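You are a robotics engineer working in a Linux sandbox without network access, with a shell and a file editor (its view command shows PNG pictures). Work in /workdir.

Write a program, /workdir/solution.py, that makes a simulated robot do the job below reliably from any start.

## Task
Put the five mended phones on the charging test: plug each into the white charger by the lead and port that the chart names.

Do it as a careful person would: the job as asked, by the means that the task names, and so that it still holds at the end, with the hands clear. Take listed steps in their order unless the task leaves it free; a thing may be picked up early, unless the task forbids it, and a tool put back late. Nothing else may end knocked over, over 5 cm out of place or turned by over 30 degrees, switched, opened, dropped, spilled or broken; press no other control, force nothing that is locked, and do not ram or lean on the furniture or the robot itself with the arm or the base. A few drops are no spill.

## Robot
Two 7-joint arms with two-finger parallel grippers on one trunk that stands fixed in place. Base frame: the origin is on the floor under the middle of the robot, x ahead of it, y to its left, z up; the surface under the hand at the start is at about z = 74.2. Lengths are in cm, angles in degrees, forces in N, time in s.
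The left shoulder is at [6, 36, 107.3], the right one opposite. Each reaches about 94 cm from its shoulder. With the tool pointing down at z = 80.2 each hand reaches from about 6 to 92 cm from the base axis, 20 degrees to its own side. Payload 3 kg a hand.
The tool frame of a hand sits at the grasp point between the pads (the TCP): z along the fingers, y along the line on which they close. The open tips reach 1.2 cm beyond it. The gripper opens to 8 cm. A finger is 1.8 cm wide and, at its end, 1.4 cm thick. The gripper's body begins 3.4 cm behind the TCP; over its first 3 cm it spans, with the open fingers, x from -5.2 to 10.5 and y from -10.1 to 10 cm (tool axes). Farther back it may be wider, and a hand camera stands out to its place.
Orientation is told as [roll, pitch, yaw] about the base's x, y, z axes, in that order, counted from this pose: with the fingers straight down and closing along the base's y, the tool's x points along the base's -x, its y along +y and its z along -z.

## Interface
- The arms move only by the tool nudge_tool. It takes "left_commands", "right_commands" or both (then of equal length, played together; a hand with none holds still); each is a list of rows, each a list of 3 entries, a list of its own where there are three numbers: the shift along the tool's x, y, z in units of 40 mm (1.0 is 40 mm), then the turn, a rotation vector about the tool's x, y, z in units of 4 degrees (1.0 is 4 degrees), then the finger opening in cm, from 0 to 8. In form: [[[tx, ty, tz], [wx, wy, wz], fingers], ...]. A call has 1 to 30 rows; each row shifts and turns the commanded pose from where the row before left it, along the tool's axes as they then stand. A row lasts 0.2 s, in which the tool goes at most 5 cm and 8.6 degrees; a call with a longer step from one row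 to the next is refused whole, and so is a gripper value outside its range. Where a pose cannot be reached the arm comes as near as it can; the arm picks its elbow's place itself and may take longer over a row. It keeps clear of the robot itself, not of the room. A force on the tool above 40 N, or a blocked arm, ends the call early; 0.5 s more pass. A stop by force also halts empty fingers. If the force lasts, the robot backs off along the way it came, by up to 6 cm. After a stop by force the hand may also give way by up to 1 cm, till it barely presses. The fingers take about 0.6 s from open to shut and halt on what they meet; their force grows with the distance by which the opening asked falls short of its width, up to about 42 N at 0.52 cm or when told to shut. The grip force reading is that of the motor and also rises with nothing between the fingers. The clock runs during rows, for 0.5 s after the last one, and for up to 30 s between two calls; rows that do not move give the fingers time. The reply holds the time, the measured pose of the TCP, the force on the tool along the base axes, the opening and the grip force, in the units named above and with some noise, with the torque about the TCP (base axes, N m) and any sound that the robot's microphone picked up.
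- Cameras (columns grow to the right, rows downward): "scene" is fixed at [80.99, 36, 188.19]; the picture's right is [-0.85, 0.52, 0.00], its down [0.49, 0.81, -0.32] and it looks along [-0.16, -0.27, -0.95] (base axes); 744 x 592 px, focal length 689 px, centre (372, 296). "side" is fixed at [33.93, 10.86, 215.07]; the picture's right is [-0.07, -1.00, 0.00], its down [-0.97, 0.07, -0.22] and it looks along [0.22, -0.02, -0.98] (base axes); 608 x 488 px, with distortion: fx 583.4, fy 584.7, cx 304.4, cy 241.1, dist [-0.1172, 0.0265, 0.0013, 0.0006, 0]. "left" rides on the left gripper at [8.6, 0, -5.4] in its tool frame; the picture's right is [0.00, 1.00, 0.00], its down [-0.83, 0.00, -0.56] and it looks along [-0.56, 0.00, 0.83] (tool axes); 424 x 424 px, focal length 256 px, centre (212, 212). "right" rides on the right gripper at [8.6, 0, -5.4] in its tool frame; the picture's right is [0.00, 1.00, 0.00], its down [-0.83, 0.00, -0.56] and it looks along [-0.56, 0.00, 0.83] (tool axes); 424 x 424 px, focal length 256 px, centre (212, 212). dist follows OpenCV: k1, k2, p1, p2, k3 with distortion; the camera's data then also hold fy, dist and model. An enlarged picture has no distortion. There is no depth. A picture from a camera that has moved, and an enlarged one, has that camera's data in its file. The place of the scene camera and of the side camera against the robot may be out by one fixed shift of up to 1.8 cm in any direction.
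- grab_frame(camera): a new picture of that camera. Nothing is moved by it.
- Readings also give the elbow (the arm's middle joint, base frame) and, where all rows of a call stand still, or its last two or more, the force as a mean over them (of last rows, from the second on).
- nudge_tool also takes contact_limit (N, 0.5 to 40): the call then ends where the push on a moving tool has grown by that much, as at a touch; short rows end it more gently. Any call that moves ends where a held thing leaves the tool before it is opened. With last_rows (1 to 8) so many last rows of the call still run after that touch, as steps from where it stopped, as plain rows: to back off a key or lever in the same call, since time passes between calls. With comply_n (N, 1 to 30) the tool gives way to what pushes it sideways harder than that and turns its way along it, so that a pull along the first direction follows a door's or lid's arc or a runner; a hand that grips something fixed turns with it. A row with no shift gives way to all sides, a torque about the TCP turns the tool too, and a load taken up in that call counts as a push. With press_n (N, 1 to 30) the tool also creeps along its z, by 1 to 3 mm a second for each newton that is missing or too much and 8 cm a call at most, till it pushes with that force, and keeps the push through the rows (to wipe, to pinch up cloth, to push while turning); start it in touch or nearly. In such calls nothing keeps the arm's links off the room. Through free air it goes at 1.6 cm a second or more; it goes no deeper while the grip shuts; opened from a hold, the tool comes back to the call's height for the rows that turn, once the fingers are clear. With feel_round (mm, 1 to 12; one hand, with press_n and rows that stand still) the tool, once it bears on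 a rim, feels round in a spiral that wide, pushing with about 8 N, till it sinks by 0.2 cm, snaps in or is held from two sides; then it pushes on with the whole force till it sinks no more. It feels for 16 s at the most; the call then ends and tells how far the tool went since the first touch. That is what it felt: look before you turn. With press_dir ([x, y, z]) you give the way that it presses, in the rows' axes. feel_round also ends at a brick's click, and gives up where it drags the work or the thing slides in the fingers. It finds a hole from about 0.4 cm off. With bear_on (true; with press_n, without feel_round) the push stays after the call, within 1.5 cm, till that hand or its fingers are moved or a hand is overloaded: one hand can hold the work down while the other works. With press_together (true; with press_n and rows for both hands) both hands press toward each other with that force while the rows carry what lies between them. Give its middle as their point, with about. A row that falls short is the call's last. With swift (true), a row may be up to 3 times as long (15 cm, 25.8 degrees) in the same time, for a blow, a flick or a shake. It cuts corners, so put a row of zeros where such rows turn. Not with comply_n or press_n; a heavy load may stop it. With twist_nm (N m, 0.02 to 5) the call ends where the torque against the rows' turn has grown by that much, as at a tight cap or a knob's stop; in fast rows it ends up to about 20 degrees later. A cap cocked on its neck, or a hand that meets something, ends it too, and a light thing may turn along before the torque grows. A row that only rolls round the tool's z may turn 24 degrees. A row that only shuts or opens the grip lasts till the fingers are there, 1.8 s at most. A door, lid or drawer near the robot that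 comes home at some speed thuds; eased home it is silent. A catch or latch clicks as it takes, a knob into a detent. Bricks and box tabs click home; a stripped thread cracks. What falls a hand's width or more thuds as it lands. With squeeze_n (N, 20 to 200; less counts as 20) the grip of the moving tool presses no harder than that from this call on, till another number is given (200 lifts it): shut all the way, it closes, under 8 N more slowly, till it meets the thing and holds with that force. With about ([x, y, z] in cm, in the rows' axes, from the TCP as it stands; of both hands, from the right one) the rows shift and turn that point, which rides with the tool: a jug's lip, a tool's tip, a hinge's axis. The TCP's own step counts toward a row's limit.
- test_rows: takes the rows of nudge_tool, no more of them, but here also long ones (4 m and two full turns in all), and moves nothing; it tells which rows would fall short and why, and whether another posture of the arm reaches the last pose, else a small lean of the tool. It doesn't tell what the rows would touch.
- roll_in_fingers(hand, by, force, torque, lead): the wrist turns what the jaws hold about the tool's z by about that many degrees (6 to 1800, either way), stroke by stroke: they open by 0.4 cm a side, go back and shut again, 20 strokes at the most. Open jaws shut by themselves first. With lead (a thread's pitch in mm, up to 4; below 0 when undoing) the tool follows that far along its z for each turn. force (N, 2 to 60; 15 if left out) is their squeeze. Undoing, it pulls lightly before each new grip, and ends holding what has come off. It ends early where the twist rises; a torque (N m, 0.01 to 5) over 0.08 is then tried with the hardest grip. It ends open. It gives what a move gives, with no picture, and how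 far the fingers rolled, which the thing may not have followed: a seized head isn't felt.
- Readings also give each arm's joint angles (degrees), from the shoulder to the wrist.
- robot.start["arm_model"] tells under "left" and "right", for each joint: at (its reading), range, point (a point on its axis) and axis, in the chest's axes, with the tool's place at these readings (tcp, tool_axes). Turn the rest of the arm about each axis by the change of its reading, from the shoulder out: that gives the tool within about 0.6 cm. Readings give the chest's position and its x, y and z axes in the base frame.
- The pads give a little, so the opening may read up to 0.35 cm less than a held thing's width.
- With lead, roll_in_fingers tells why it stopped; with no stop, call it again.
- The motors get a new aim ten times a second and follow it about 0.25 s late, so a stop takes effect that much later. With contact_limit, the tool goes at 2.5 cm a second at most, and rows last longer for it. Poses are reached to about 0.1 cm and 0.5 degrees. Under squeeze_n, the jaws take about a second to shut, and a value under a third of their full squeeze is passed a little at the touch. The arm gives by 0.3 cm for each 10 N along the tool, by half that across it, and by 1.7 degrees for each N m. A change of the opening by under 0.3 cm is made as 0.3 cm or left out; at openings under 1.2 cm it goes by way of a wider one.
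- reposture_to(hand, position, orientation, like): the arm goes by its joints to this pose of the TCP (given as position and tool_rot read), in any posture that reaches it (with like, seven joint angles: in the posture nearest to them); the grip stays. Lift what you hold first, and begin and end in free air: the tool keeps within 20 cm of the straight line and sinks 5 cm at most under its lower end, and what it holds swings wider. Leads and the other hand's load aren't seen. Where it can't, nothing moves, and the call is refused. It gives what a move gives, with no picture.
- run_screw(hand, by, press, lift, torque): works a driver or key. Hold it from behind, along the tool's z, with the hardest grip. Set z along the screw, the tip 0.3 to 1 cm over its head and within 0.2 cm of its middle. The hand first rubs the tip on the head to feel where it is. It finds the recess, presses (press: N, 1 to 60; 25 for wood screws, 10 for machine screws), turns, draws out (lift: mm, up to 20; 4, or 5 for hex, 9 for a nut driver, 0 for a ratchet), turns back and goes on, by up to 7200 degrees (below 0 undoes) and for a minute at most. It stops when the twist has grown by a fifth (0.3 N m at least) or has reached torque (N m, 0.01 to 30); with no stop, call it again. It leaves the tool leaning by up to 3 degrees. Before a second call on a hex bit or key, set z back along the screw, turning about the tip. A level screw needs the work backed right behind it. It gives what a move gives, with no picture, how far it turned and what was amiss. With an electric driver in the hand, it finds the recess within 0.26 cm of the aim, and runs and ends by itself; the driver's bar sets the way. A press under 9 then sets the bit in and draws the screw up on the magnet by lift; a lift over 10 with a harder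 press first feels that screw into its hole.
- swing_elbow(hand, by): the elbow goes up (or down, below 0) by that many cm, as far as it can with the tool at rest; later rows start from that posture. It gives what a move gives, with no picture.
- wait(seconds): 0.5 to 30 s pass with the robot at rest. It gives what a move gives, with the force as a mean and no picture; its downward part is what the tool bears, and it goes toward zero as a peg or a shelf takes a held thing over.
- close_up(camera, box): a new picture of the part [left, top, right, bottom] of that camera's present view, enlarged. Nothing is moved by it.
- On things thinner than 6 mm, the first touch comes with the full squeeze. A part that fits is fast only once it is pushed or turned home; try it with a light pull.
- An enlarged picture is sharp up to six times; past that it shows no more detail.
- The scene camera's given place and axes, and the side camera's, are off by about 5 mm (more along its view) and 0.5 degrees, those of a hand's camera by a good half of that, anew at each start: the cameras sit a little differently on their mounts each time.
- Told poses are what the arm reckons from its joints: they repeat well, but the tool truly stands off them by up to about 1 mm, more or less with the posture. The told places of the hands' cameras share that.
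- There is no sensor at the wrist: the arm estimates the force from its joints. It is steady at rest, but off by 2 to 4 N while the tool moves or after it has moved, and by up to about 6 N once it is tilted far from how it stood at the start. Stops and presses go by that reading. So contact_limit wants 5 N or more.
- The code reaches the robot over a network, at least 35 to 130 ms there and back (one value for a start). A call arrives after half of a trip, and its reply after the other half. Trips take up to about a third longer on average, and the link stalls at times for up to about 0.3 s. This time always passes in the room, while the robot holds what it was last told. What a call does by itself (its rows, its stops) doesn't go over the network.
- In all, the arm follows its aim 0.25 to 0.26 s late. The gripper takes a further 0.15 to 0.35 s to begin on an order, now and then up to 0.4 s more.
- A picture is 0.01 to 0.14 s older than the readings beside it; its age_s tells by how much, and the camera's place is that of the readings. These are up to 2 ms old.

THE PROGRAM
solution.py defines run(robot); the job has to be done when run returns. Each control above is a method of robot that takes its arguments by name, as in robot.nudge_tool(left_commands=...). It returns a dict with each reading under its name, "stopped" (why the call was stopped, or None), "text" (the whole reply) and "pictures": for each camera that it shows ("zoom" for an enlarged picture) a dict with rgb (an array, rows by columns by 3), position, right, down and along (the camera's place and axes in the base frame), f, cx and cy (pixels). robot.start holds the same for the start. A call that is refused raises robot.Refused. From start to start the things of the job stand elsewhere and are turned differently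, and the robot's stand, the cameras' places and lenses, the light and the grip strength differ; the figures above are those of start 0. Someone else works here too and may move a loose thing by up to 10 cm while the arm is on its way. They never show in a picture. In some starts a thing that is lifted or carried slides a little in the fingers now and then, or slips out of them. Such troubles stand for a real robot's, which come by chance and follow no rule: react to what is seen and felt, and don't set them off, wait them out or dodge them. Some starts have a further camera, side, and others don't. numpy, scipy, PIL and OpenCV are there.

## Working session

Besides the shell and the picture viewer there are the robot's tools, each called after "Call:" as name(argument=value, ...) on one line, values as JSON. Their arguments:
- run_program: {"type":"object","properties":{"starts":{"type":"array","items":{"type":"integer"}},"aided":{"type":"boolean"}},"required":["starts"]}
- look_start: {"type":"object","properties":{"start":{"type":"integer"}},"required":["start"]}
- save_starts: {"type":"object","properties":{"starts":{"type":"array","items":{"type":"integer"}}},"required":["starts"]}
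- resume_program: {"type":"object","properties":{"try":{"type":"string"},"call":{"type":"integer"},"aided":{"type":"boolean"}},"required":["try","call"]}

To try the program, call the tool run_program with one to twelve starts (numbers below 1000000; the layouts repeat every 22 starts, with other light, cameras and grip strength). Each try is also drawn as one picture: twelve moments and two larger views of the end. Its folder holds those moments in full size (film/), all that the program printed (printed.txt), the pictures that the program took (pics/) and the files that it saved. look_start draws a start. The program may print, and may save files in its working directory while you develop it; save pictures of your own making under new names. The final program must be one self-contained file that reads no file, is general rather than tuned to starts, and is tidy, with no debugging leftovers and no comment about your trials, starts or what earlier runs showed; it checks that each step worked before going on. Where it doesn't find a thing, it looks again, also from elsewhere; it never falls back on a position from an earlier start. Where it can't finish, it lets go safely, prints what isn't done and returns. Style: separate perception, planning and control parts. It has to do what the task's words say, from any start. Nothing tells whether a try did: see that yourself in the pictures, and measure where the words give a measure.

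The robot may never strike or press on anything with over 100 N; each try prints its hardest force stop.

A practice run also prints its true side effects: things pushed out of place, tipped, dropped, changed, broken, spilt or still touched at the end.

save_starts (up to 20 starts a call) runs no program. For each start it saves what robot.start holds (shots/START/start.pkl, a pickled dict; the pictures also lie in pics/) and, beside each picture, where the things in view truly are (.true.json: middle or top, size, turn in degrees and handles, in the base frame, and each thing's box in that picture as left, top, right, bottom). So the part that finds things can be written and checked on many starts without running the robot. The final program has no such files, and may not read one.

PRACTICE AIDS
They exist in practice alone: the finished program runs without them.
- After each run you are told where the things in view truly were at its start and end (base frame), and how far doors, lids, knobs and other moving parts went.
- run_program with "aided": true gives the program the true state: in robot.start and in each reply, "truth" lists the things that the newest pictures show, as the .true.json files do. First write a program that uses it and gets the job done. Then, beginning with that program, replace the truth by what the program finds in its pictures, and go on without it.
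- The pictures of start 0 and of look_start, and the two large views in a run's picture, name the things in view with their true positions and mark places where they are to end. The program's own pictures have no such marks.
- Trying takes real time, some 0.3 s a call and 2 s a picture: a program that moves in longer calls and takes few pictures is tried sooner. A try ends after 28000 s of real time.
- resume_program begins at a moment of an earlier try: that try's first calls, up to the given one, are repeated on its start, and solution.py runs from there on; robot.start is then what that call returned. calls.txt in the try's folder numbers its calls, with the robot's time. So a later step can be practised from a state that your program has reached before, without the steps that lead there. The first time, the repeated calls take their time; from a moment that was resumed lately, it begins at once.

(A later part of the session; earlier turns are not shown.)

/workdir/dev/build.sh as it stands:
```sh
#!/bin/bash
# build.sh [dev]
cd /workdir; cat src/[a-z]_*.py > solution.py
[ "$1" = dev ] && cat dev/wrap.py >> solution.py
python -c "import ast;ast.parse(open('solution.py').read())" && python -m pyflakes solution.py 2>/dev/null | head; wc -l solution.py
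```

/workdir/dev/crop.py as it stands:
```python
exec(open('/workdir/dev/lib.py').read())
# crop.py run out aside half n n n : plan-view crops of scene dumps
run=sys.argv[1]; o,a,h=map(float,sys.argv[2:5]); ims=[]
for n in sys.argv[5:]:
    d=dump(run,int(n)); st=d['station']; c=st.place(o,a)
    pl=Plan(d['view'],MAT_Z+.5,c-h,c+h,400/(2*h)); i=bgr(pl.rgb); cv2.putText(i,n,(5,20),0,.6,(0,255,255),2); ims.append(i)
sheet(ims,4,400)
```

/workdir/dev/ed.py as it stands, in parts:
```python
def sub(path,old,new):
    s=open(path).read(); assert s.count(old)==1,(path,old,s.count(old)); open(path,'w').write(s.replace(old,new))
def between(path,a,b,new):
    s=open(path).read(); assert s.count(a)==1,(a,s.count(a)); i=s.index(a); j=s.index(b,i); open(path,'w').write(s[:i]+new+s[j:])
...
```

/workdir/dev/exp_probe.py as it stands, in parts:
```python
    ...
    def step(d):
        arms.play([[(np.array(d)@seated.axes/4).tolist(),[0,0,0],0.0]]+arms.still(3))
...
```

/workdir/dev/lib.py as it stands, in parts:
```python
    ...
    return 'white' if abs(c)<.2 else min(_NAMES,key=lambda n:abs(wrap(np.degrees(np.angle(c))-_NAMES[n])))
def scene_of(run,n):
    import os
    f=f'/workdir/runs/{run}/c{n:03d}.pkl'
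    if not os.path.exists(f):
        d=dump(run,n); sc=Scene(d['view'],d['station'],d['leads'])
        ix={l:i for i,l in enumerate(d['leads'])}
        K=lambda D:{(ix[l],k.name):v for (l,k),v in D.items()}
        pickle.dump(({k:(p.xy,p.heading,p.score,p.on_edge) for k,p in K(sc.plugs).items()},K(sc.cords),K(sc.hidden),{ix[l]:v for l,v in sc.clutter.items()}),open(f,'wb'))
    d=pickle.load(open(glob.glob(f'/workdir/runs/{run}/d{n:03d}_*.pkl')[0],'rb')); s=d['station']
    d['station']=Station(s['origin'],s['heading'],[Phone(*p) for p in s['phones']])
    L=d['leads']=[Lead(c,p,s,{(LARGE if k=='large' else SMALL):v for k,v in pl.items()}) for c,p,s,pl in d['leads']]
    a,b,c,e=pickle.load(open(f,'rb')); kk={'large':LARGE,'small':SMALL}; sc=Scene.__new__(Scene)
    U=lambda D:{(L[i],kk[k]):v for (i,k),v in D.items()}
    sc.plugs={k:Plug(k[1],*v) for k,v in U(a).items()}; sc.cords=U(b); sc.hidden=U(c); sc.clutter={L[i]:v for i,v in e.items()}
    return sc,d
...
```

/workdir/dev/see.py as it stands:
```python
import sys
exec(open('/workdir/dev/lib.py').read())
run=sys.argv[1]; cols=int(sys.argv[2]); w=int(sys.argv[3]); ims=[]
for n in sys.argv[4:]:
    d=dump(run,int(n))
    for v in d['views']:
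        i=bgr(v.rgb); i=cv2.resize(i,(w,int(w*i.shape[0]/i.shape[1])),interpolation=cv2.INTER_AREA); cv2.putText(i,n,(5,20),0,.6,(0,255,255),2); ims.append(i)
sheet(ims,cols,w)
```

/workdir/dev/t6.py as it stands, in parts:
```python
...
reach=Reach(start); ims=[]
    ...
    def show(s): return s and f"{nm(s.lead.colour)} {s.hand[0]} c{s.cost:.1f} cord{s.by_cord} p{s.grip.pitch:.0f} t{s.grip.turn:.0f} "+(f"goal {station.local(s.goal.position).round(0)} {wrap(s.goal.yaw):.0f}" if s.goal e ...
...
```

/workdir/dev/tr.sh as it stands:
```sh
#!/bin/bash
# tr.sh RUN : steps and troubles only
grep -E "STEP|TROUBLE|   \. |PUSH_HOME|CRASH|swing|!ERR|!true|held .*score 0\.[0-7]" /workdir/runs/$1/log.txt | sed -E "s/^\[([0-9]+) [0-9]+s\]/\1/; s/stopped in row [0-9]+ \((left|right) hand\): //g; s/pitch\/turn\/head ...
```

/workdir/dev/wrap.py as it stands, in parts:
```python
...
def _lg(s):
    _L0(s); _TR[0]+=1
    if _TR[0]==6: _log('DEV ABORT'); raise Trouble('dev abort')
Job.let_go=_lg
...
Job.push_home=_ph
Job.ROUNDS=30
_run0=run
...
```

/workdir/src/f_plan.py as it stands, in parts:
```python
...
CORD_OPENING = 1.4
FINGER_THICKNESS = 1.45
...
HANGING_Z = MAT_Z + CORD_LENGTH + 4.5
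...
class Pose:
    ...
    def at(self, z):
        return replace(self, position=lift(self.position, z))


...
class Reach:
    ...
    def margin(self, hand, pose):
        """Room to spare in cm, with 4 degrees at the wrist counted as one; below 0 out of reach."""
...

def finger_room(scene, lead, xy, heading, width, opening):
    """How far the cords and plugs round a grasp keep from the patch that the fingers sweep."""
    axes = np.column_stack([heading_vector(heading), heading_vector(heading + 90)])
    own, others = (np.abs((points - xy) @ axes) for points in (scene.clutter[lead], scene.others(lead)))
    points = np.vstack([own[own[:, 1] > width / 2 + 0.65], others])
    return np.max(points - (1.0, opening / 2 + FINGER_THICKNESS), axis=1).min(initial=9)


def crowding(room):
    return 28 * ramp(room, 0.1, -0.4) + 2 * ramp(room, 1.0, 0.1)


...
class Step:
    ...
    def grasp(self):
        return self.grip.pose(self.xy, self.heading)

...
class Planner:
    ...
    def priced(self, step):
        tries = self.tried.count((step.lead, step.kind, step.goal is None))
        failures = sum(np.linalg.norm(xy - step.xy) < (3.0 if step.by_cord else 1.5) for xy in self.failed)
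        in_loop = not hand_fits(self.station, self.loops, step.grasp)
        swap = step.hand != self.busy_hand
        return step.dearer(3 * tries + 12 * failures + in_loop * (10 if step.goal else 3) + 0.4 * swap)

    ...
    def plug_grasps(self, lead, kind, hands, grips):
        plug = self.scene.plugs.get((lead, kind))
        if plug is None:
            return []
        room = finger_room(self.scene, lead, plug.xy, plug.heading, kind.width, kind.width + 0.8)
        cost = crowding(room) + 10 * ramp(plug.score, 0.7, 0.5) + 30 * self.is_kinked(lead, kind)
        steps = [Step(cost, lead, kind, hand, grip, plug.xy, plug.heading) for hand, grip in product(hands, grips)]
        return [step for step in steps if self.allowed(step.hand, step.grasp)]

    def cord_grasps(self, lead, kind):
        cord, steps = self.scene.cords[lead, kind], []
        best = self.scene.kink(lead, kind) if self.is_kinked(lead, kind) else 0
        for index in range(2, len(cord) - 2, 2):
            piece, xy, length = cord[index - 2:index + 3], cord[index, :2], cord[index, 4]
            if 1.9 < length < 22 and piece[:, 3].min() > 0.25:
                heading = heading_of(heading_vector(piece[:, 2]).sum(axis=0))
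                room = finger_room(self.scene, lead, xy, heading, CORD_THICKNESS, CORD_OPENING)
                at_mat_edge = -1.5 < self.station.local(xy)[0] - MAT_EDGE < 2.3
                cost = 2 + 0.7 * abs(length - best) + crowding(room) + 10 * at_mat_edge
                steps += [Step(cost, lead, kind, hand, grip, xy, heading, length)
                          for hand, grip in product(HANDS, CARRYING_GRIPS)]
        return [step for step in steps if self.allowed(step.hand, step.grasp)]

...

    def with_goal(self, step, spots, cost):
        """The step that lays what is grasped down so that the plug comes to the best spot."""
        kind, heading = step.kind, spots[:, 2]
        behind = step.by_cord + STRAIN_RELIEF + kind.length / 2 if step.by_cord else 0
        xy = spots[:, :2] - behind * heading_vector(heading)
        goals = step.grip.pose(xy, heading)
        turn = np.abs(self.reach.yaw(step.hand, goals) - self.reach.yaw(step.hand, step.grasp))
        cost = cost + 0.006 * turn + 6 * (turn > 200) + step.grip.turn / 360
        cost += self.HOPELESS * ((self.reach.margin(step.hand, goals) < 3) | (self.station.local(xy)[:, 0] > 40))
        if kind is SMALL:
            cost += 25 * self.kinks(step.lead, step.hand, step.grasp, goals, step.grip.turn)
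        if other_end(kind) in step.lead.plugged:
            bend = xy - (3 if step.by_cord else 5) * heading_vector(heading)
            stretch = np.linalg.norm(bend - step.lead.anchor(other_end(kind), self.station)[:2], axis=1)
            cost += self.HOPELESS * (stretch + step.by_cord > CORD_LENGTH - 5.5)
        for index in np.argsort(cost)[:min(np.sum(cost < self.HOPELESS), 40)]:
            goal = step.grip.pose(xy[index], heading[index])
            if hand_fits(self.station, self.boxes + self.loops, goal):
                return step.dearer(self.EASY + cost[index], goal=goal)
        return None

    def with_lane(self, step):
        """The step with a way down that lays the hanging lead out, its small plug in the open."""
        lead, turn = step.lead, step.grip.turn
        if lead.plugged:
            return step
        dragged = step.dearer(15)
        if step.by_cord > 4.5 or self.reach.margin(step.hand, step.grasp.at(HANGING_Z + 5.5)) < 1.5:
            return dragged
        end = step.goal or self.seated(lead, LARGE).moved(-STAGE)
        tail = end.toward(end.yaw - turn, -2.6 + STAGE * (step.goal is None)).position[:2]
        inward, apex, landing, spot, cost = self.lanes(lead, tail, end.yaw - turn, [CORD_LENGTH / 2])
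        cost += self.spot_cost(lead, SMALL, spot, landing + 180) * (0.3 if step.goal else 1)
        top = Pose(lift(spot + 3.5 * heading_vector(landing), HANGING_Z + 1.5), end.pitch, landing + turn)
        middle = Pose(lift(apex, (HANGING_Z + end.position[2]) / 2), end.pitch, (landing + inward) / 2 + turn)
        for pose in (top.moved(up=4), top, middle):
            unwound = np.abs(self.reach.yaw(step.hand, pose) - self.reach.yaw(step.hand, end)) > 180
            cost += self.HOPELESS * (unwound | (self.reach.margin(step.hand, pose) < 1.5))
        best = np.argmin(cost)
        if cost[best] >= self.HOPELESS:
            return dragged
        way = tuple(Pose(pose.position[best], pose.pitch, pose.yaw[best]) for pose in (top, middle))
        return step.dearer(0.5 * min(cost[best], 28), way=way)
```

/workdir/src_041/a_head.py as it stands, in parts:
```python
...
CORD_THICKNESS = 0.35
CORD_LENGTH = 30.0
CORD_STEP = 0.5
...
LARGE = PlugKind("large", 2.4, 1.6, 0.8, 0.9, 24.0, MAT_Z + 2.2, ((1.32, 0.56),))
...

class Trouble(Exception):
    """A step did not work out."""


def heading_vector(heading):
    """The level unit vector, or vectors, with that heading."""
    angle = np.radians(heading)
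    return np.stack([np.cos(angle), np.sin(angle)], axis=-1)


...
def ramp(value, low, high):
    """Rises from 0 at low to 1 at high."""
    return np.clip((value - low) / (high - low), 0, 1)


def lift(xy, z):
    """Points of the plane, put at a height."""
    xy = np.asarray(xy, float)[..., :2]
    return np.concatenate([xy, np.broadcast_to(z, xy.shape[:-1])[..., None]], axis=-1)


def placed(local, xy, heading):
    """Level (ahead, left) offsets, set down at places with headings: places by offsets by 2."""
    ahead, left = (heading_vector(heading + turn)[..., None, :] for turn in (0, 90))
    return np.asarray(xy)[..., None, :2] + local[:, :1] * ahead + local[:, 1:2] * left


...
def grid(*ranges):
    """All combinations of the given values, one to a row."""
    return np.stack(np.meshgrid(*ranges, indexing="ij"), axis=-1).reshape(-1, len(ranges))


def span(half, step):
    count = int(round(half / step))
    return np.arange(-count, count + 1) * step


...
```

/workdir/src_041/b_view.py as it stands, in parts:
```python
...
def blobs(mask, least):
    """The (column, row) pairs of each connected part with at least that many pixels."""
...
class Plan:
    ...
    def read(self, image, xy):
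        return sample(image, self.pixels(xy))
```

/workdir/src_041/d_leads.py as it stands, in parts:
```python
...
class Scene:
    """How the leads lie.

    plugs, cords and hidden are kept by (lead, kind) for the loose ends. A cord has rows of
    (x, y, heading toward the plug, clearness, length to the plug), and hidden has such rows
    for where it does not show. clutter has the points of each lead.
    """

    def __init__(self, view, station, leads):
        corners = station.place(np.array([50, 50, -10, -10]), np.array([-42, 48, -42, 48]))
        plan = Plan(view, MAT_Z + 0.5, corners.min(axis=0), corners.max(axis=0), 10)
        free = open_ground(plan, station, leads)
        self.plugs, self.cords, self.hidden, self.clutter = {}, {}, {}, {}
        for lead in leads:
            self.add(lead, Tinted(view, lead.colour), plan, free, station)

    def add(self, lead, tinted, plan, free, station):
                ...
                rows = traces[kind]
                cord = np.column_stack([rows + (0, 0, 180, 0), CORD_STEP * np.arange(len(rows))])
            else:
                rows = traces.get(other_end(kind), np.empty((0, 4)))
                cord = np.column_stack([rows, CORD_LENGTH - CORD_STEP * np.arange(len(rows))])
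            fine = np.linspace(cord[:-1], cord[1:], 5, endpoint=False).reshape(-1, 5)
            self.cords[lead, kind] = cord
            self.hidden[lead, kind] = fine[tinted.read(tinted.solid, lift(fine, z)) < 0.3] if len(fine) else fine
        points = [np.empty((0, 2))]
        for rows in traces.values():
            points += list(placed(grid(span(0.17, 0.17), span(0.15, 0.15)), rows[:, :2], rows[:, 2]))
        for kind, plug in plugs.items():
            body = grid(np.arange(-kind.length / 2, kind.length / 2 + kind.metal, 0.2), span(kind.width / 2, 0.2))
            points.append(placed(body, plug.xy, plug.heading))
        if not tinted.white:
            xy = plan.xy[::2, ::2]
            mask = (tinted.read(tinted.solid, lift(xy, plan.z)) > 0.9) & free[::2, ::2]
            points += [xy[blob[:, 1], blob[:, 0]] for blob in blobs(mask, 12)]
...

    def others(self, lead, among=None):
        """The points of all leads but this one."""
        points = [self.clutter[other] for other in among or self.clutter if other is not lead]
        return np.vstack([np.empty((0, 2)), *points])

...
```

View /workdir/v/t.png

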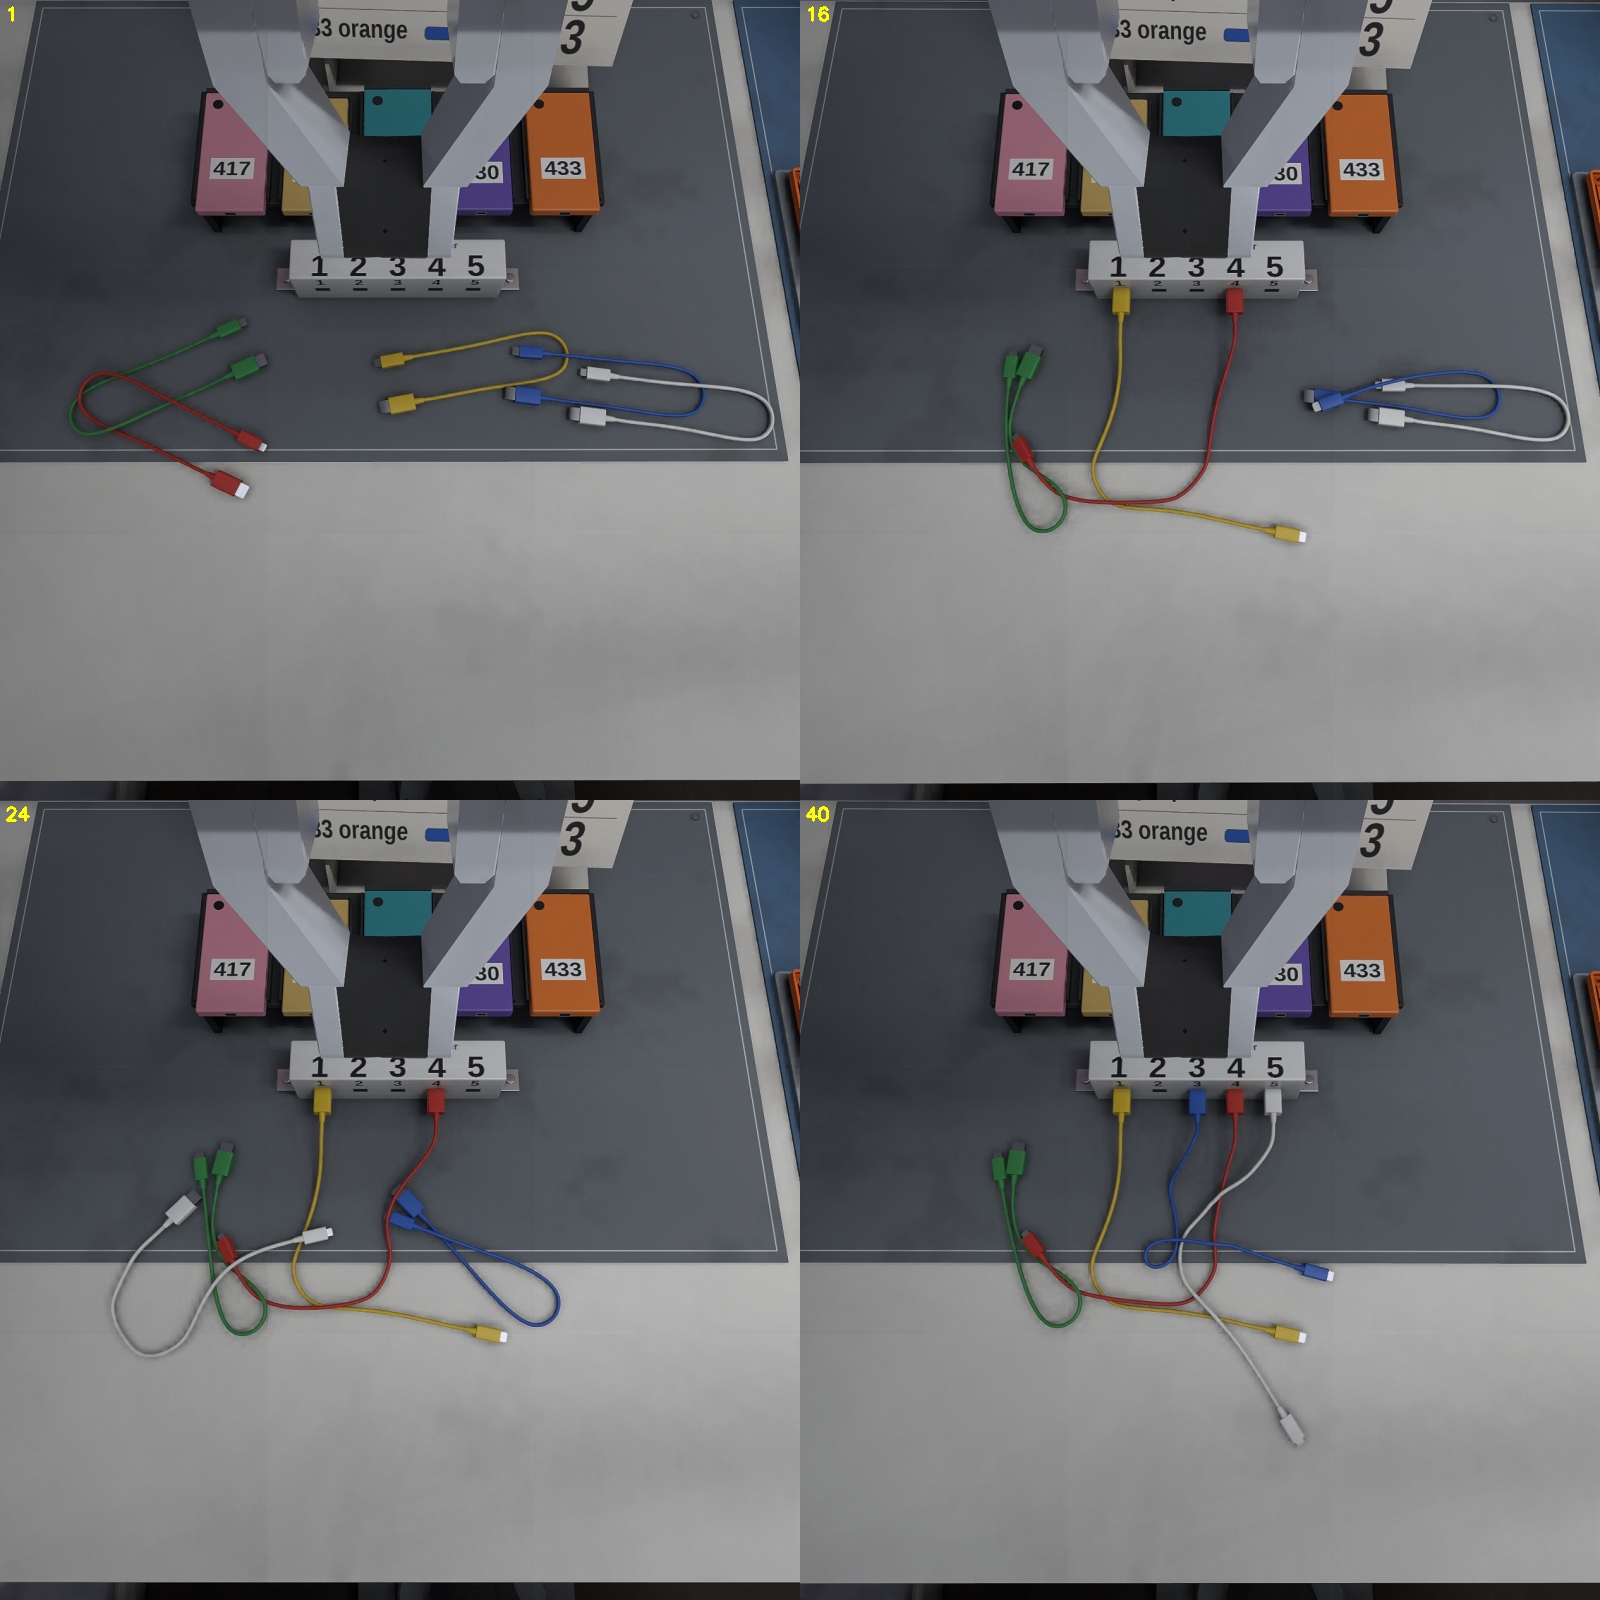

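```bash
cd /workdir && export OMP_NUM_THREADS=1 && cat dev/t6.py; cat dev/mkres.py; python dev/t6.py 041_start83:40 041_start83:16 041_start83:18; dev/tr.sh 041_start79 | grep -v SCENE | head -60
```

```text
exec(open('/workdir/dev/lib.py').read())
# planner on dumps: t6.py run n n n
start=pickle.load(open(sorted(glob.glob('/workdir/shots/*/start.pkl'))[0],'rb'))
reach=Reach(start); ims=[]
COL={'green':(0,255,0),'red':(0,0,255),'yellow':(0,255,255),'blue':(255,128,0),'white':(255,0,255)}
for a in sys.argv[1:]:
    run,n=a.split(':'); d=dump(run,int(n)); view,station,leads=d['view'],d['station'],d['leads']
    t=time.time(); sc=Scene(view,station,leads); t1=time.time()
    kind=LARGE if any(LARGE not in l.plugged for l in leads) else SMALL
    pl=Planner(reach); step=pl.choose(sc,station,leads,kind,d['hand']); t2=time.time()
    def show(s): return s and f"{nm(s.lead.colour)} {s.hand[0]} c{s.cost:.1f} cord{s.by_cord} p{s.grip.pitch:.0f} t{s.grip.turn:.0f} "+(f"goal {station.local(s.goal.position).round(0)} {wrap(s.goal.yaw):.0f}" if s.goal else 'IN')
    print(a,f'{t1-t:.1f}s {t2-t1:.1f}s ->',show(step))
    for l in leads:
        if kind not in l.plugged:
            di=cheapest(pl.plug_ins(l,kind)); print('    ',nm(l.colour),'burden %.1f rank %.1f'%(sc.burden(l,kind),pl.rank(l,kind)),'curl',pl.curls[l],show(di),'|',show(cheapest(pl.shifts(l,kind))))
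    corners = station.place(np.array([48, 48, -4, -4]), np.array([-40, 40, -40, 40]))
    plan = Plan(view, MAT_Z + 0.5, corners.min(axis=0), corners.max(axis=0), 10); im=bgr(plan.rgb,False)
    P=lambda xy:tuple(map(int,plan.pixels(xy)))
    for (l,k),p in sc.plugs.items(): cv2.arrowedLine(im,P(p.xy),P(p.ahead(3)),COL[nm(l.colour)],1)
    for (l,k),h in sc.hidden.items():
        if k is kind:
            for r in h: cv2.circle(im,P(r),2,COL[nm(l.colour)],-1)
    if step:
        cv2.circle(im,P(step.xy),10,(0,128,255),2)
        if step.goal: cv2.arrowedLine(im,P(step.goal.position),P(step.goal.position[:2]+4*heading_vector(step.goal.yaw-step.grip.turn)),(0,128,255),3)
        if step.way:
            pts=[q.position for q in step.way]+[step.goal.position if step.goal else step.lead.socket-(3,0,0)]
            for u,v in zip(pts,pts[1:]): cv2.arrowedLine(im,P(u),P(v),(255,255,0),2,tipLength=.1)
    ims.append(np.ascontiguousarray(im[::-1,::-1]))
sheet(ims,3,620)
# mkres.py RUN n [rounds] : append a resume hack to solution.py (after build.sh dev)
import sys,glob,pickle,base64,numpy as np
run,n=sys.argv[1],int(sys.argv[2])
d=pickle.load(open(glob.glob(f'/workdir/runs/{run}/d{n:03d}_*.pkl')[0],'rb'))
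s=pickle.load(open(sorted(glob.glob('/workdir/shots/*/start.pkl'))[0],'rb'))
blob=dict(station=d['station'],leads=d['leads'],hand=d['hand'],model=s['arm_model'])
open('/workdir/solution.py','a').write(f'''
import base64 as _b64
_RS=_pk.loads(_b64.b64decode({base64.b64encode(pickle.dumps(blob))!r}))
_run1=run
def run(robot):
    st=dict(robot.wait(seconds=.5)); st['arm_model']=_RS['model']; st['pictures']={{h:robot.grab_frame(camera=h)['pictures'][h] for h in HANDS}}
    class R:
        start=st; Refused=robot.Refused
        def __getattr__(s,n): return getattr(robot,n)
    s=_RS['station']
    Job.find_phones=lambda j: Station(s['origin'],s['heading'],[Phone(*p) for p in s['phones']])
    Job.read_orders=lambda j: [Lead(c,p,s,{{(LARGE if k=='large' else SMALL):v for k,v in pl.items()}}) for c,p,s,pl in _RS['leads']]
    j0=Job.__init__
    def ji(j,r): j0(j,r); j.arms.hand=_RS['hand']
    Job.__init__=ji; Job.ROUNDS={sys.argv[3] if sys.argv[3:] else 12}
    _run1(R())
''')
print('call',d['call'])
041_start83:40 6.9s 0.3s -> green l c55.1 cord2.0 p-15 t180 goal [ 19. -18.] 180
     green burden 1.7 rank 15.6 curl 1.0 green l c30.0 cord0.0 p-15 t0 IN | green l c20.0 cord11.0 p-15 t0 goal [ 29. -18.] -0
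041_start83:16 6.9s 1.5s -> blue r c33.0 cord0.0 p-15 t0 goal [19. -9.] -0
     green burden 1.7 rank 17.5 curl 1.0 green l c30.0 cord0.0 p-15 t0 IN | green l c17.0 cord3.0 p-15 t0 goal [20. 22.] -0
     white burden 0.0 rank 18.0 curl 1.0 white r c30.4 cord0.0 p-15 t0 IN | white r c21.3 cord10.0 p0 t0 goal [28.  3.] -0
     blue burden 0.8 rank 16.2 curl 1.0 None | blue r c10.7 cord0.0 p-15 t0 goal [19. -9.] -0
041_start83:18 7.0s 1.7s -> green l c43.9 cord3.0 p0 t0 goal [19. 22.] -0
     green burden 1.7 rank 17.5 curl 1.0 green l c30.0 cord0.0 p-15 t0 IN | green l c17.2 cord3.0 p-15 t0 goal [20. 22.] -0
     white burden 0.0 rank 18.0 curl 1.0 white r c30.4 cord0.0 p-15 t0 IN | white r c21.4 cord10.0 p0 t0 goal [28.  3.] -0
     blue burden 0.9 rank 16.2 curl -1.0 None | blue l c34.2 cord17.0 p-15 t0 goal [35.  3.] -0
43 STEP yLr cost 9.6 at [21.7,-5.9] pth -15 0 101  way [([31,-3],63),([25,9],28)]
85 STEP rLl cost 18.9 at [23.6,15.4] pth -15 0 -108  way [([32,8],-60),([25,-4],-30)]
127 STEP wLr cost 19.9 at [24.8,-11.5] pth -15 0 92  way [([34,-4],25),([22,1],-5)]
171 STEP gLl cost 49.1 cord 6 at [8.2,23.8] pth -15 0 -105 goal ([24,15],0) 
199 STEP gLl cost 15.2 at [15.4,12.9] pth -15 0 -8  way [([19,20],-114),([24,7],-64)]
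204 TROUBLE something lies under the fingers
221 STEP gLl cost 30.2 at [15.4,12.9] pth -15 0 -8  way [([19,20],-114),([24,7],-64)]
226 TROUBLE something lies under the fingers
243 STEP gLl cost 45.2 at [15.3,12.9] pth -15 0 -9  way [([19,20],-114),([24,7],-64)]
248 TROUBLE something lies under the fingers
265 STEP bLr cost 49.1 cord 6 at [4.2,-26.3] pth 0 0 115 goal ([23.7,-15],0) 
293 STEP bLr cost 38.9 cord 3 at [20.3,-13.8] pth -15 0 -5 goal ([21,22.5],0) way [([36,9],100),([39,22],50)]
325 STEP bLl cost 23.3 at [16.0,22.8] pth -15 0 26  way [([34,3],25),([22,9],-5)]
368 STEP gLl cost 50.2 cord 7 at [24.4,14.1] pth -15 0 -7 goal ([25,-15],0) 
395 STEP gLl cost 13.3 at [15.2,-15.3] pth -15 0 -3  way [([19,20],-114),([24,7],-64)]
449 STEP gSl cost 0 at [15.1,19.8] pth -15 0 63  
486 STEP bSr cost 0.4 at [36.9,2.3] pth -15 0 161  
526 STEP wSl cost 0.4 at [36.6,-7.6] pth -15 0 -155  
564 STEP rSr cost 0.4 at [31.1,12.0] pth -15 0 120  
609 STEP ySl cost 3.4 at [28.7,-8.3] pth -15 0 -115  
```

```bash
cd /workdir && export OMP_NUM_THREADS=1 && grep -n "SCENE" runs/041_start79/log.txt | cut -c1-200 | sed -n 4,8p; python dev/see.py 041_start79 2 700 15 17 ; cp v/t.png v/a.png; ls runs/041_start79 | head -30
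```

```text
30:[171 314s] SCENE d016 gL(11,16,-109|0.97) gS(6,15,-105|0.97) rS(31,12,120|0.99) yS(29,-8,-113|0.98) wS(37,-8,-152|0.92) bL(8,-19,119|0.94) bS(4,-17,116|0.95) cpu6.4
35:[199 365s] SCENE d018 gL(15,13,-8|0.85) gS(12,13,-6|0.92) rS(31,12,120|0.99) yS(29,-9,-113|0.98) wS(37,-8,-152|0.91) bL(8,-19,120|0.94) bS(4,-17,117|0.95) cpu7.0
40:[221 395s] SCENE d020 gL(15,13,-8|0.87) gS(12,13,-5|0.93) rS(31,12,120|0.99) yS(29,-9,-113|0.98) wS(37,-8,-152|0.92) bL(8,-19,120|0.94) bS(4,-17,116|0.95) cpu7.4
45:[243 427s] SCENE d022 gL(15,13,-9|0.87) gS(12,13,-8|0.91) rS(31,12,120|0.99) yS(29,-9,-113|0.98) wS(37,-8,-152|0.92) bL(8,-19,120|0.94) bS(4,-17,116|0.95) cpu6.9
50:[265 458s] SCENE d024 gL(15,13,-10|0.99) gS(12,14,-11|0.98) rS(31,12,120|0.99) yS(29,-9,-113|0.98) wS(37,-8,-152|0.91) bL(8,-19,119|0.94) bS(4,-17,116|0.95) cpu7.8
calls.txt
d001_scene.pkl
d002_aim.pkl
d003_port.pkl
d004_held.pkl
d005_port.pkl
d006_scene.pkl
d007_aim.pkl
d008_port.pkl
d009_held.pkl
d010_port.pkl
d011_scene.pkl
d012_aim.pkl
d013_port.pkl
d014_held.pkl
d015_port.pkl
d016_scene.pkl
d017_aim.pkl
d018_scene.pkl
d019_aim.pkl
d020_scene.pkl
d021_aim.pkl
d022_scene.pkl
d023_aim.pkl
d024_scene.pkl
d025_aim.pkl
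d026_scene.pkl
d027_aim.pkl
d028_scene.pkl
d029_aim.pkl
```

```bash
cd /workdir && export OMP_NUM_THREADS=1 && python dev/see.py 041_start79 3 530 19 21 25 27 29 ; cp v/t.png v/a.png; python dev/crop.py 041_start79 20 14 14 16 18 24 26; cp v/t.png v/b.png;  python - <<'E'
import cv2,numpy as np
a=cv2.imread('/workdir/v/a.png');b=cv2.imread('/workdir/v/b.png')
w=max(a.shape[1],b.shape[1]); p=lambda i:np.pad(i,((0,0),(0,w-i.shape[1]),(0,0)))
cv2.imwrite('/workdir/v/t.png',np.vstack([p(a)[:530],p(b)]))
E
```

```text
(no output)
```

View /workdir/v/t.png

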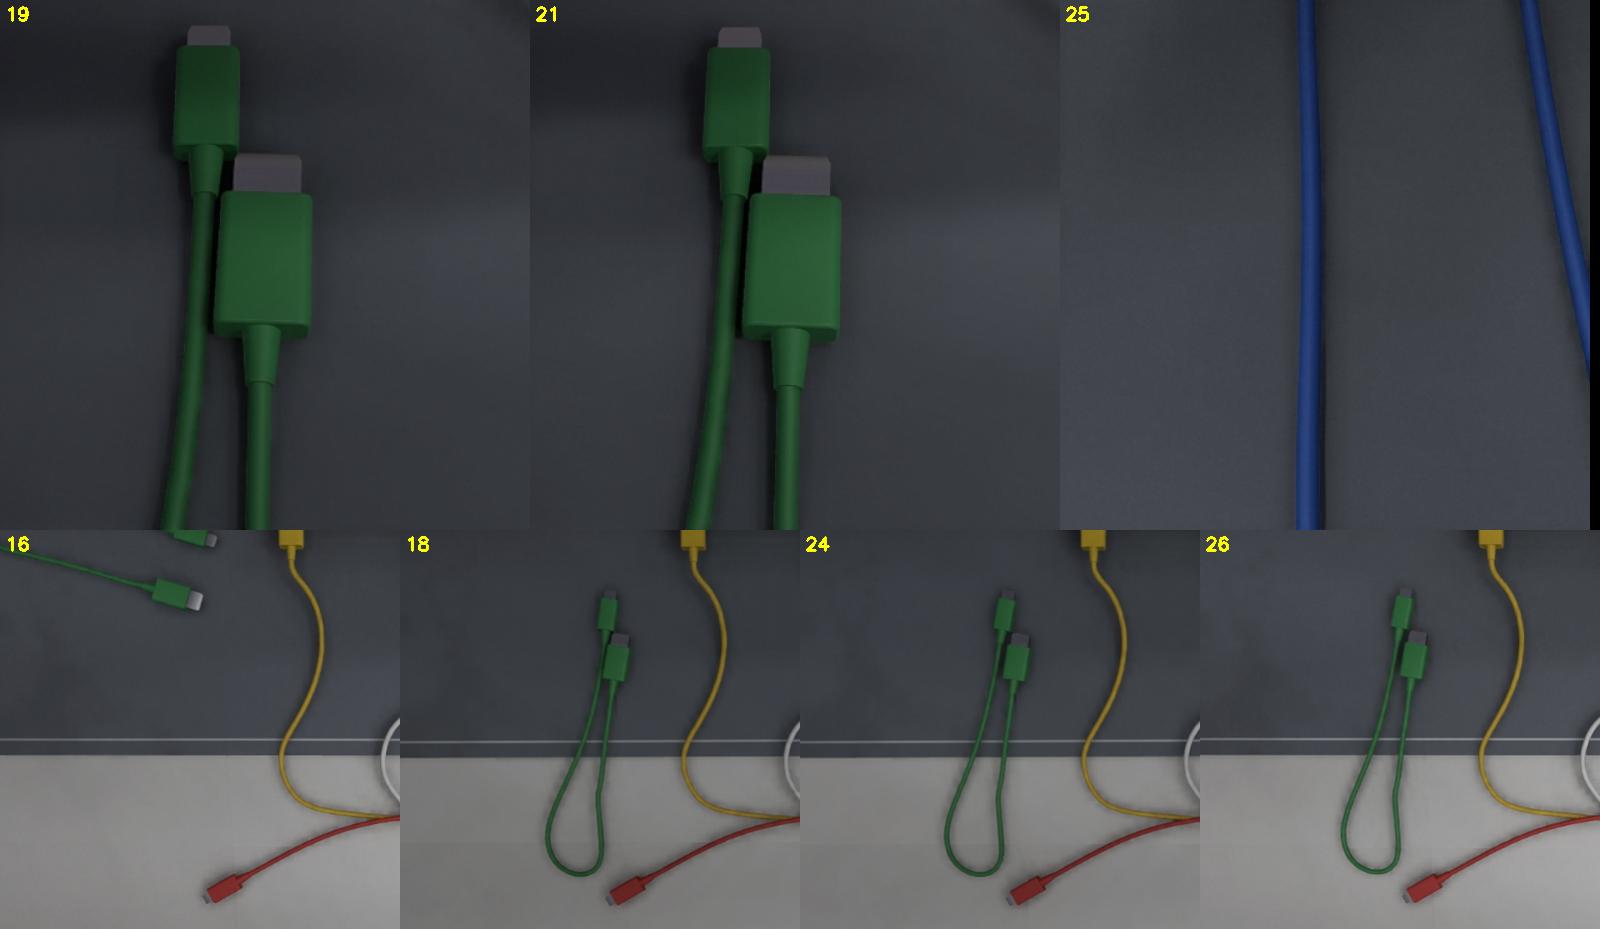

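```bash
cd /workdir && cat > dev/s7.py <<'E'
import re,glob,sys,numpy as np
rows=[]
for f in sorted(glob.glob('/workdir/runs/0[234]*/log.txt')):
    L=open(f).read().split('\n')
    for i,l in enumerate(L):
        m=re.search(r"STEP (\w+) large \w+ cost \S+ cord (\S+) at \[(\S+), (\S+)\] pitch/turn/head \S+ \S+ (\S+) goal \(\[(\S+), (\S+)\], (\S+)\) way (\[\]|\[\()",l)
        if not m: continue
        c=m[1][0]; tr=False
        for k in L[i+1:]:
            if 'TROUBLE' in k: tr=True
            if 'SCENE' in k: break
        if tr or 'SCENE' not in k: continue
        a=re.search(c+r"L\((\S+?),(\S+?),",k); b=re.search(c+r"S\((\S+?),(\S+?),",k)
        d=np.hypot(float(a[1])-float(b[1]),float(a[2])-float(b[2])) if a and b else -1
        mv=np.hypot(float(m[3])-float(m[6]),float(m[4])-float(m[7]))
        rows.append((m[9]!='[]',float(m[2]),round(mv),round(((float(m[8])-float(m[5])+180)%360)-180),round(d),f.split('/')[-2]))
print('dragged: cord, move, turn, sep')
print(' '.join(f"({r[1]:.0f},{r[2]},{r[3]}:{r[4]})" for r in sorted(rows,key=lambda r:r[2]) if not r[0]))
print('hung sep',sorted(r[4] for r in rows if r[0]))
E
python dev/s7.py; grep -h "TROUBLE" runs/03[3-9]*/log.txt runs/04*/log.txt | sed -E 's/^\[[^]]*\] //; s/[0-9.]+ cm//; s/stopped in row.*/stopped/' | sort | uniq -c | sort -rn | head -20
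```

```text
dragged: cord, move, turn, sep
(2,3,-40:14) (2,3,-45:14) (2,3,-39:14) (7,3,-9:5) (2,4,-20:17) (2,4,-3:13) (6,4,-10:1) (5,4,-4:3) (2,4,-83:5) (10,4,48:2) (2,5,-17:12) (2,5,-19:13) (6,5,-3:3) (2,5,10:3) (5,5,62:9) (6,6,52:12) (2,6,-74:2) (2,6,6:2) (2,6,4:4) (6,6,-6:4) (2,7,-45:13) (10,8,-15:4) (5,16,-17:-1) (2,18,113:4) (6,18,106:3) (6,18,105:3) (7,21,-116:4) (6,23,-115:3) (6,23,-115:2) (6,24,-118:1) (7,29,7:14) (10,30,-26:13) (2,31,-52:23) (10,33,-22:14) (10,56,-79:8) (10,56,-79:12) (10,58,-79:6) (7,59,-118:19)
hung sep [-1, -1, -1, 12, 13, 13, 14, 14, 14, 14, 15, 17, 17, 18, 18, 19, 19, 19, 20, 20, 21, 21, 21, 22, 22, 22, 22, 22, 22, 23, 23, 23, 23, 23, 23, 23, 23, 23, 23, 23, 24, 24, 24, 24, 24, 24, 24, 24, 25, 25, 26, 26, 26, 26, 26, 26, 26, 26, 26, 26, 26, 27, 27, 28, 28, 28, 29, 30]
     23 TROUBLE a move was stopped: stopped
      9 TROUBLE the fingers do not hold the lead properly: 
      9 TROUBLE something lies under the fingers
      7 TROUBLE the port does not show
      7 TROUBLE the plug sits badly in the fingers
      1 TROUBLE the plug does not go in
      1 TROUBLE the lead is not where it was seen
```

```bash
cd /workdir && cat dev/ed.py && python - <<'E'
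exec(open('/workdir/dev/ed.py').read())
sub(D,'''    for where it does not show. clutter has the points of each lead.
''','''    for where it does not show. clutter has the points of each lead, and lengths tells how far
    along the cord they are from the large plug, where that is known.
''')
sub(D,"self.plugs, self.cords, self.hidden, self.clutter = {}, {}, {}, {}","self.plugs, self.cords, self.hidden, self.clutter, self.lengths = {}, {}, {}, {}, {}")
between(D,"        points = [np.empty((0, 2))]\n        for rows in traces.values():","    def others(self, lead, among=None):",'''        patches = [(np.empty((0, 2)), np.nan)]
        for kind, rows in traces.items():
            pieces = placed(grid(span(0.17, 0.17), span(0.15, 0.15)), rows[:, :2], rows[:, 2])
            patches += [(piece, from_large(kind, CORD_STEP * index)) for index, piece in enumerate(pieces)]
        for kind, plug in plugs.items():
            body = grid(np.arange(-kind.length / 2, kind.length / 2 + kind.metal, 0.2), span(kind.width / 2, 0.2))
            patches.append((placed(body, plug.xy, plug.heading), from_large(kind, 0.0)))
        if not tinted.white:
            xy = plan.xy[::2, ::2]
            mask = (tinted.read(tinted.solid, lift(xy, plan.z)) > 0.9) & free[::2, ::2]
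            patches += [(xy[blob[:, 1], blob[:, 0]], np.nan) for blob in blobs(mask, 12)]
        self.clutter[lead] = np.vstack([points for points, _ in patches])
        self.lengths[lead] = np.concatenate([np.full(len(points), length) for points, length in patches])

''')
sub(A,'''class Trouble(Exception):''','''def from_large(kind, length):
    """A length of cord from the plug of that kind, counted from the large one."""
    return length if kind is LARGE else CORD_LENGTH - length


class Trouble(Exception):''')
between(F,"def finger_room(","def crowding(",'''def finger_room(scene, lead, length, xy, heading, width, opening):
    """How far the cords and plugs round a grasp, that far along a lead, keep from the patch that the fingers sweep."""
    axes = np.column_stack([heading_vector(heading), heading_vector(heading + 90)])
    own, others = (np.abs((points - xy) @ axes) for points in (scene.clutter[lead], scene.others(lead)))
    grasped = width / 2 + np.where(np.abs(scene.lengths[lead] - length) > 5, 0.2, 0.65)
    points = np.vstack([own[own[:, 1] > grasped], others])
    return np.max(points - (1.0, opening / 2 + FINGER_THICKNESS), axis=1).min(initial=9)


''')
sub(F,"return 28 * ramp(room, 0.1, -0.4) + 2 * ramp(room, 1.0, 0.1)","return 40 * ramp(room, 0.1, -0.6) + 2 * ramp(room, 1.0, 0.1)")
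sub(F,"room = finger_room(self.scene, lead, plug.xy, plug.heading, kind.width, kind.width + 0.8)","room = finger_room(self.scene, lead, from_large(kind, 0), plug.xy, plug.heading, kind.width, kind.width + 0.8)")
sub(F,"room = finger_room(self.scene, lead, xy, heading, CORD_THICKNESS, CORD_OPENING)","room = finger_room(self.scene, lead, from_large(kind, length), xy, heading, CORD_THICKNESS, CORD_OPENING)")
sub(F,"3 * tries + 12 * failures","3 * tries + 18 * failures")
sub(F,'''            cost += self.HOPELESS * (stretch + step.by_cord > CORD_LENGTH - 5.5)
''','''            cost += self.HOPELESS * (stretch + step.by_cord > CORD_LENGTH - 5.5)
        elif not self.can_hang(step):
            cost += 12 * ramp(np.linalg.norm(xy - step.xy, axis=1), CORD_LENGTH, CORD_LENGTH - 8)
''')
sub(F,'''    def with_goal(self, step, spots, cost):
        """The step that lays what is grasped down so that the plug comes to the best spot."""
''','''    def can_hang(self, step):
        return step.by_cord <= 4.5 and self.reach.margin(step.hand, step.grasp.at(HANGING_Z + 5.5)) > 1.5

    def with_goal(self, step, spots, cost):
        """The step that lays what is grasped down so that the plug comes to the best spot.

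        A free lead that cannot be lifted till it hangs is dragged far, which draws its ends apart.
        """
''')
sub(F,"        if step.by_cord > 4.5 or self.reach.margin(step.hand, step.grasp.at(HANGING_Z + 5.5)) < 1.5:\n","        if not self.can_hang(step):\n")
E
export OMP_NUM_THREADS=1; sed -i 's/def scene_of(run,n):/def scene_of_old(run,n):/' dev/lib.py; python dev/t6.py 041_start83:40 041_start83:16 041_start83:18 041_start79:16 041_start79:18 041_start83:31
```

```text
def sub(path,old,new):
    s=open(path).read(); assert s.count(old)==1,(path,old,s.count(old)); open(path,'w').write(s.replace(old,new))
def between(path,a,b,new):
    s=open(path).read(); assert s.count(a)==1,(a,s.count(a)); i=s.index(a); j=s.index(b,i); open(path,'w').write(s[:i]+new+s[j:])
A,B,C,D,E,F,G=['/workdir/src/'+n+'.py' for n in 'a_head b_view c_station d_leads e_close f_plan g_control'.split()]; W='/workdir/dev/wrap.py'
041_start83:40 6.3s 0.3s -> green l c55.4 cord2.0 p-15 t180 goal [ 19. -18.] 180
     green burden 1.7 rank 15.6 curl 1.0 green l c42.0 cord0.0 p-15 t0 IN | green l c20.0 cord11.0 p-15 t0 goal [ 29. -18.] -0
041_start83:16 6.8s 1.5s -> blue r c33.0 cord0.0 p-15 t0 goal [19. -9.] -0
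     green burden 1.7 rank 17.5 curl 1.0 green l c42.0 cord0.0 p-15 t0 IN | green l c24.8 cord11.0 p-15 t0 goal [ 40. -16.] -0
     white burden 0.0 rank 18.0 curl 1.0 white r c42.4 cord0.0 p-15 t0 IN | white r c21.3 cord10.0 p0 t0 goal [28.  3.] -0
     blue burden 0.8 rank 16.2 curl 1.0 None | blue r c10.7 cord0.0 p-15 t0 goal [19. -9.] -0
041_start83:18 7.1s 1.5s -> white r c54.4 cord10.0 p0 t0 goal [28.  3.] -0
     green burden 1.7 rank 17.5 curl 1.0 green l c42.0 cord0.0 p-15 t0 IN | green l c24.7 cord11.0 p-15 t0 goal [ 40. -16.] -0
     white burden 0.0 rank 18.0 curl 1.0 white r c42.4 cord0.0 p-15 t0 IN | white r c21.4 cord10.0 p0 t0 goal [28.  3.] -0
     blue burden 0.9 rank 16.2 curl -1.0 None | blue l c42.0 cord17.0 p-15 t0 goal [35.  3.] -0
041_start79:16 6.6s 0.4s -> green l c50.4 cord7.0 p-15 t0 goal [ 25. -25.] -0
     green burden 0.0 rank 18.0 curl -1.0 None | green l c17.4 cord7.0 p-15 t0 goal [ 25. -25.] -0
     blue burden 0.0 rank 18.0 curl 1.0 None | blue r c17.5 cord7.0 p0 t0 goal [26. 27.] -0
041_start79:18 6.4s 1.0s -> green l c48.2 cord9.0 p-15 t0 goal [ 27. -25.] -0
     green burden 0.0 rank 14.5 curl -1.0 green l c42.0 cord0.0 p-15 t0 IN | green l c18.7 cord9.0 p0 t0 goal [ 27. -25.] -0
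     blue burden 0.0 rank 18.0 curl 1.0 None | blue r c17.3 cord7.0 p0 t0 goal [25. 22.] -0
041_start83:31 6.7s 1.2s -> blue l c34.1 cord0.0 p-15 t0 IN
     green burden 1.8 rank 15.7 curl 1.0 green l c42.0 cord0.0 p-15 t0 IN | green l c20.3 cord11.0 p-15 t0 goal [ 29. -20.] -0
     blue burden 0.0 rank 11.5 curl -1.0 blue l c20.3 cord0.0 p-15 t0 IN | blue l c21.3 cord7.0 p-15 t0 goal [24. 19.] 40
```

```bash
cd /workdir && sed -i 's/_TR\[0\]==6/_TR[0]==9/; s/Job.ROUNDS=30/Job.ROUNDS=34/' dev/wrap.py && dev/build.sh dev && rm -rf src_046 && cp -r src src_046 && rm -rf runs/*/pics
```

```text
2212 solution.py
```

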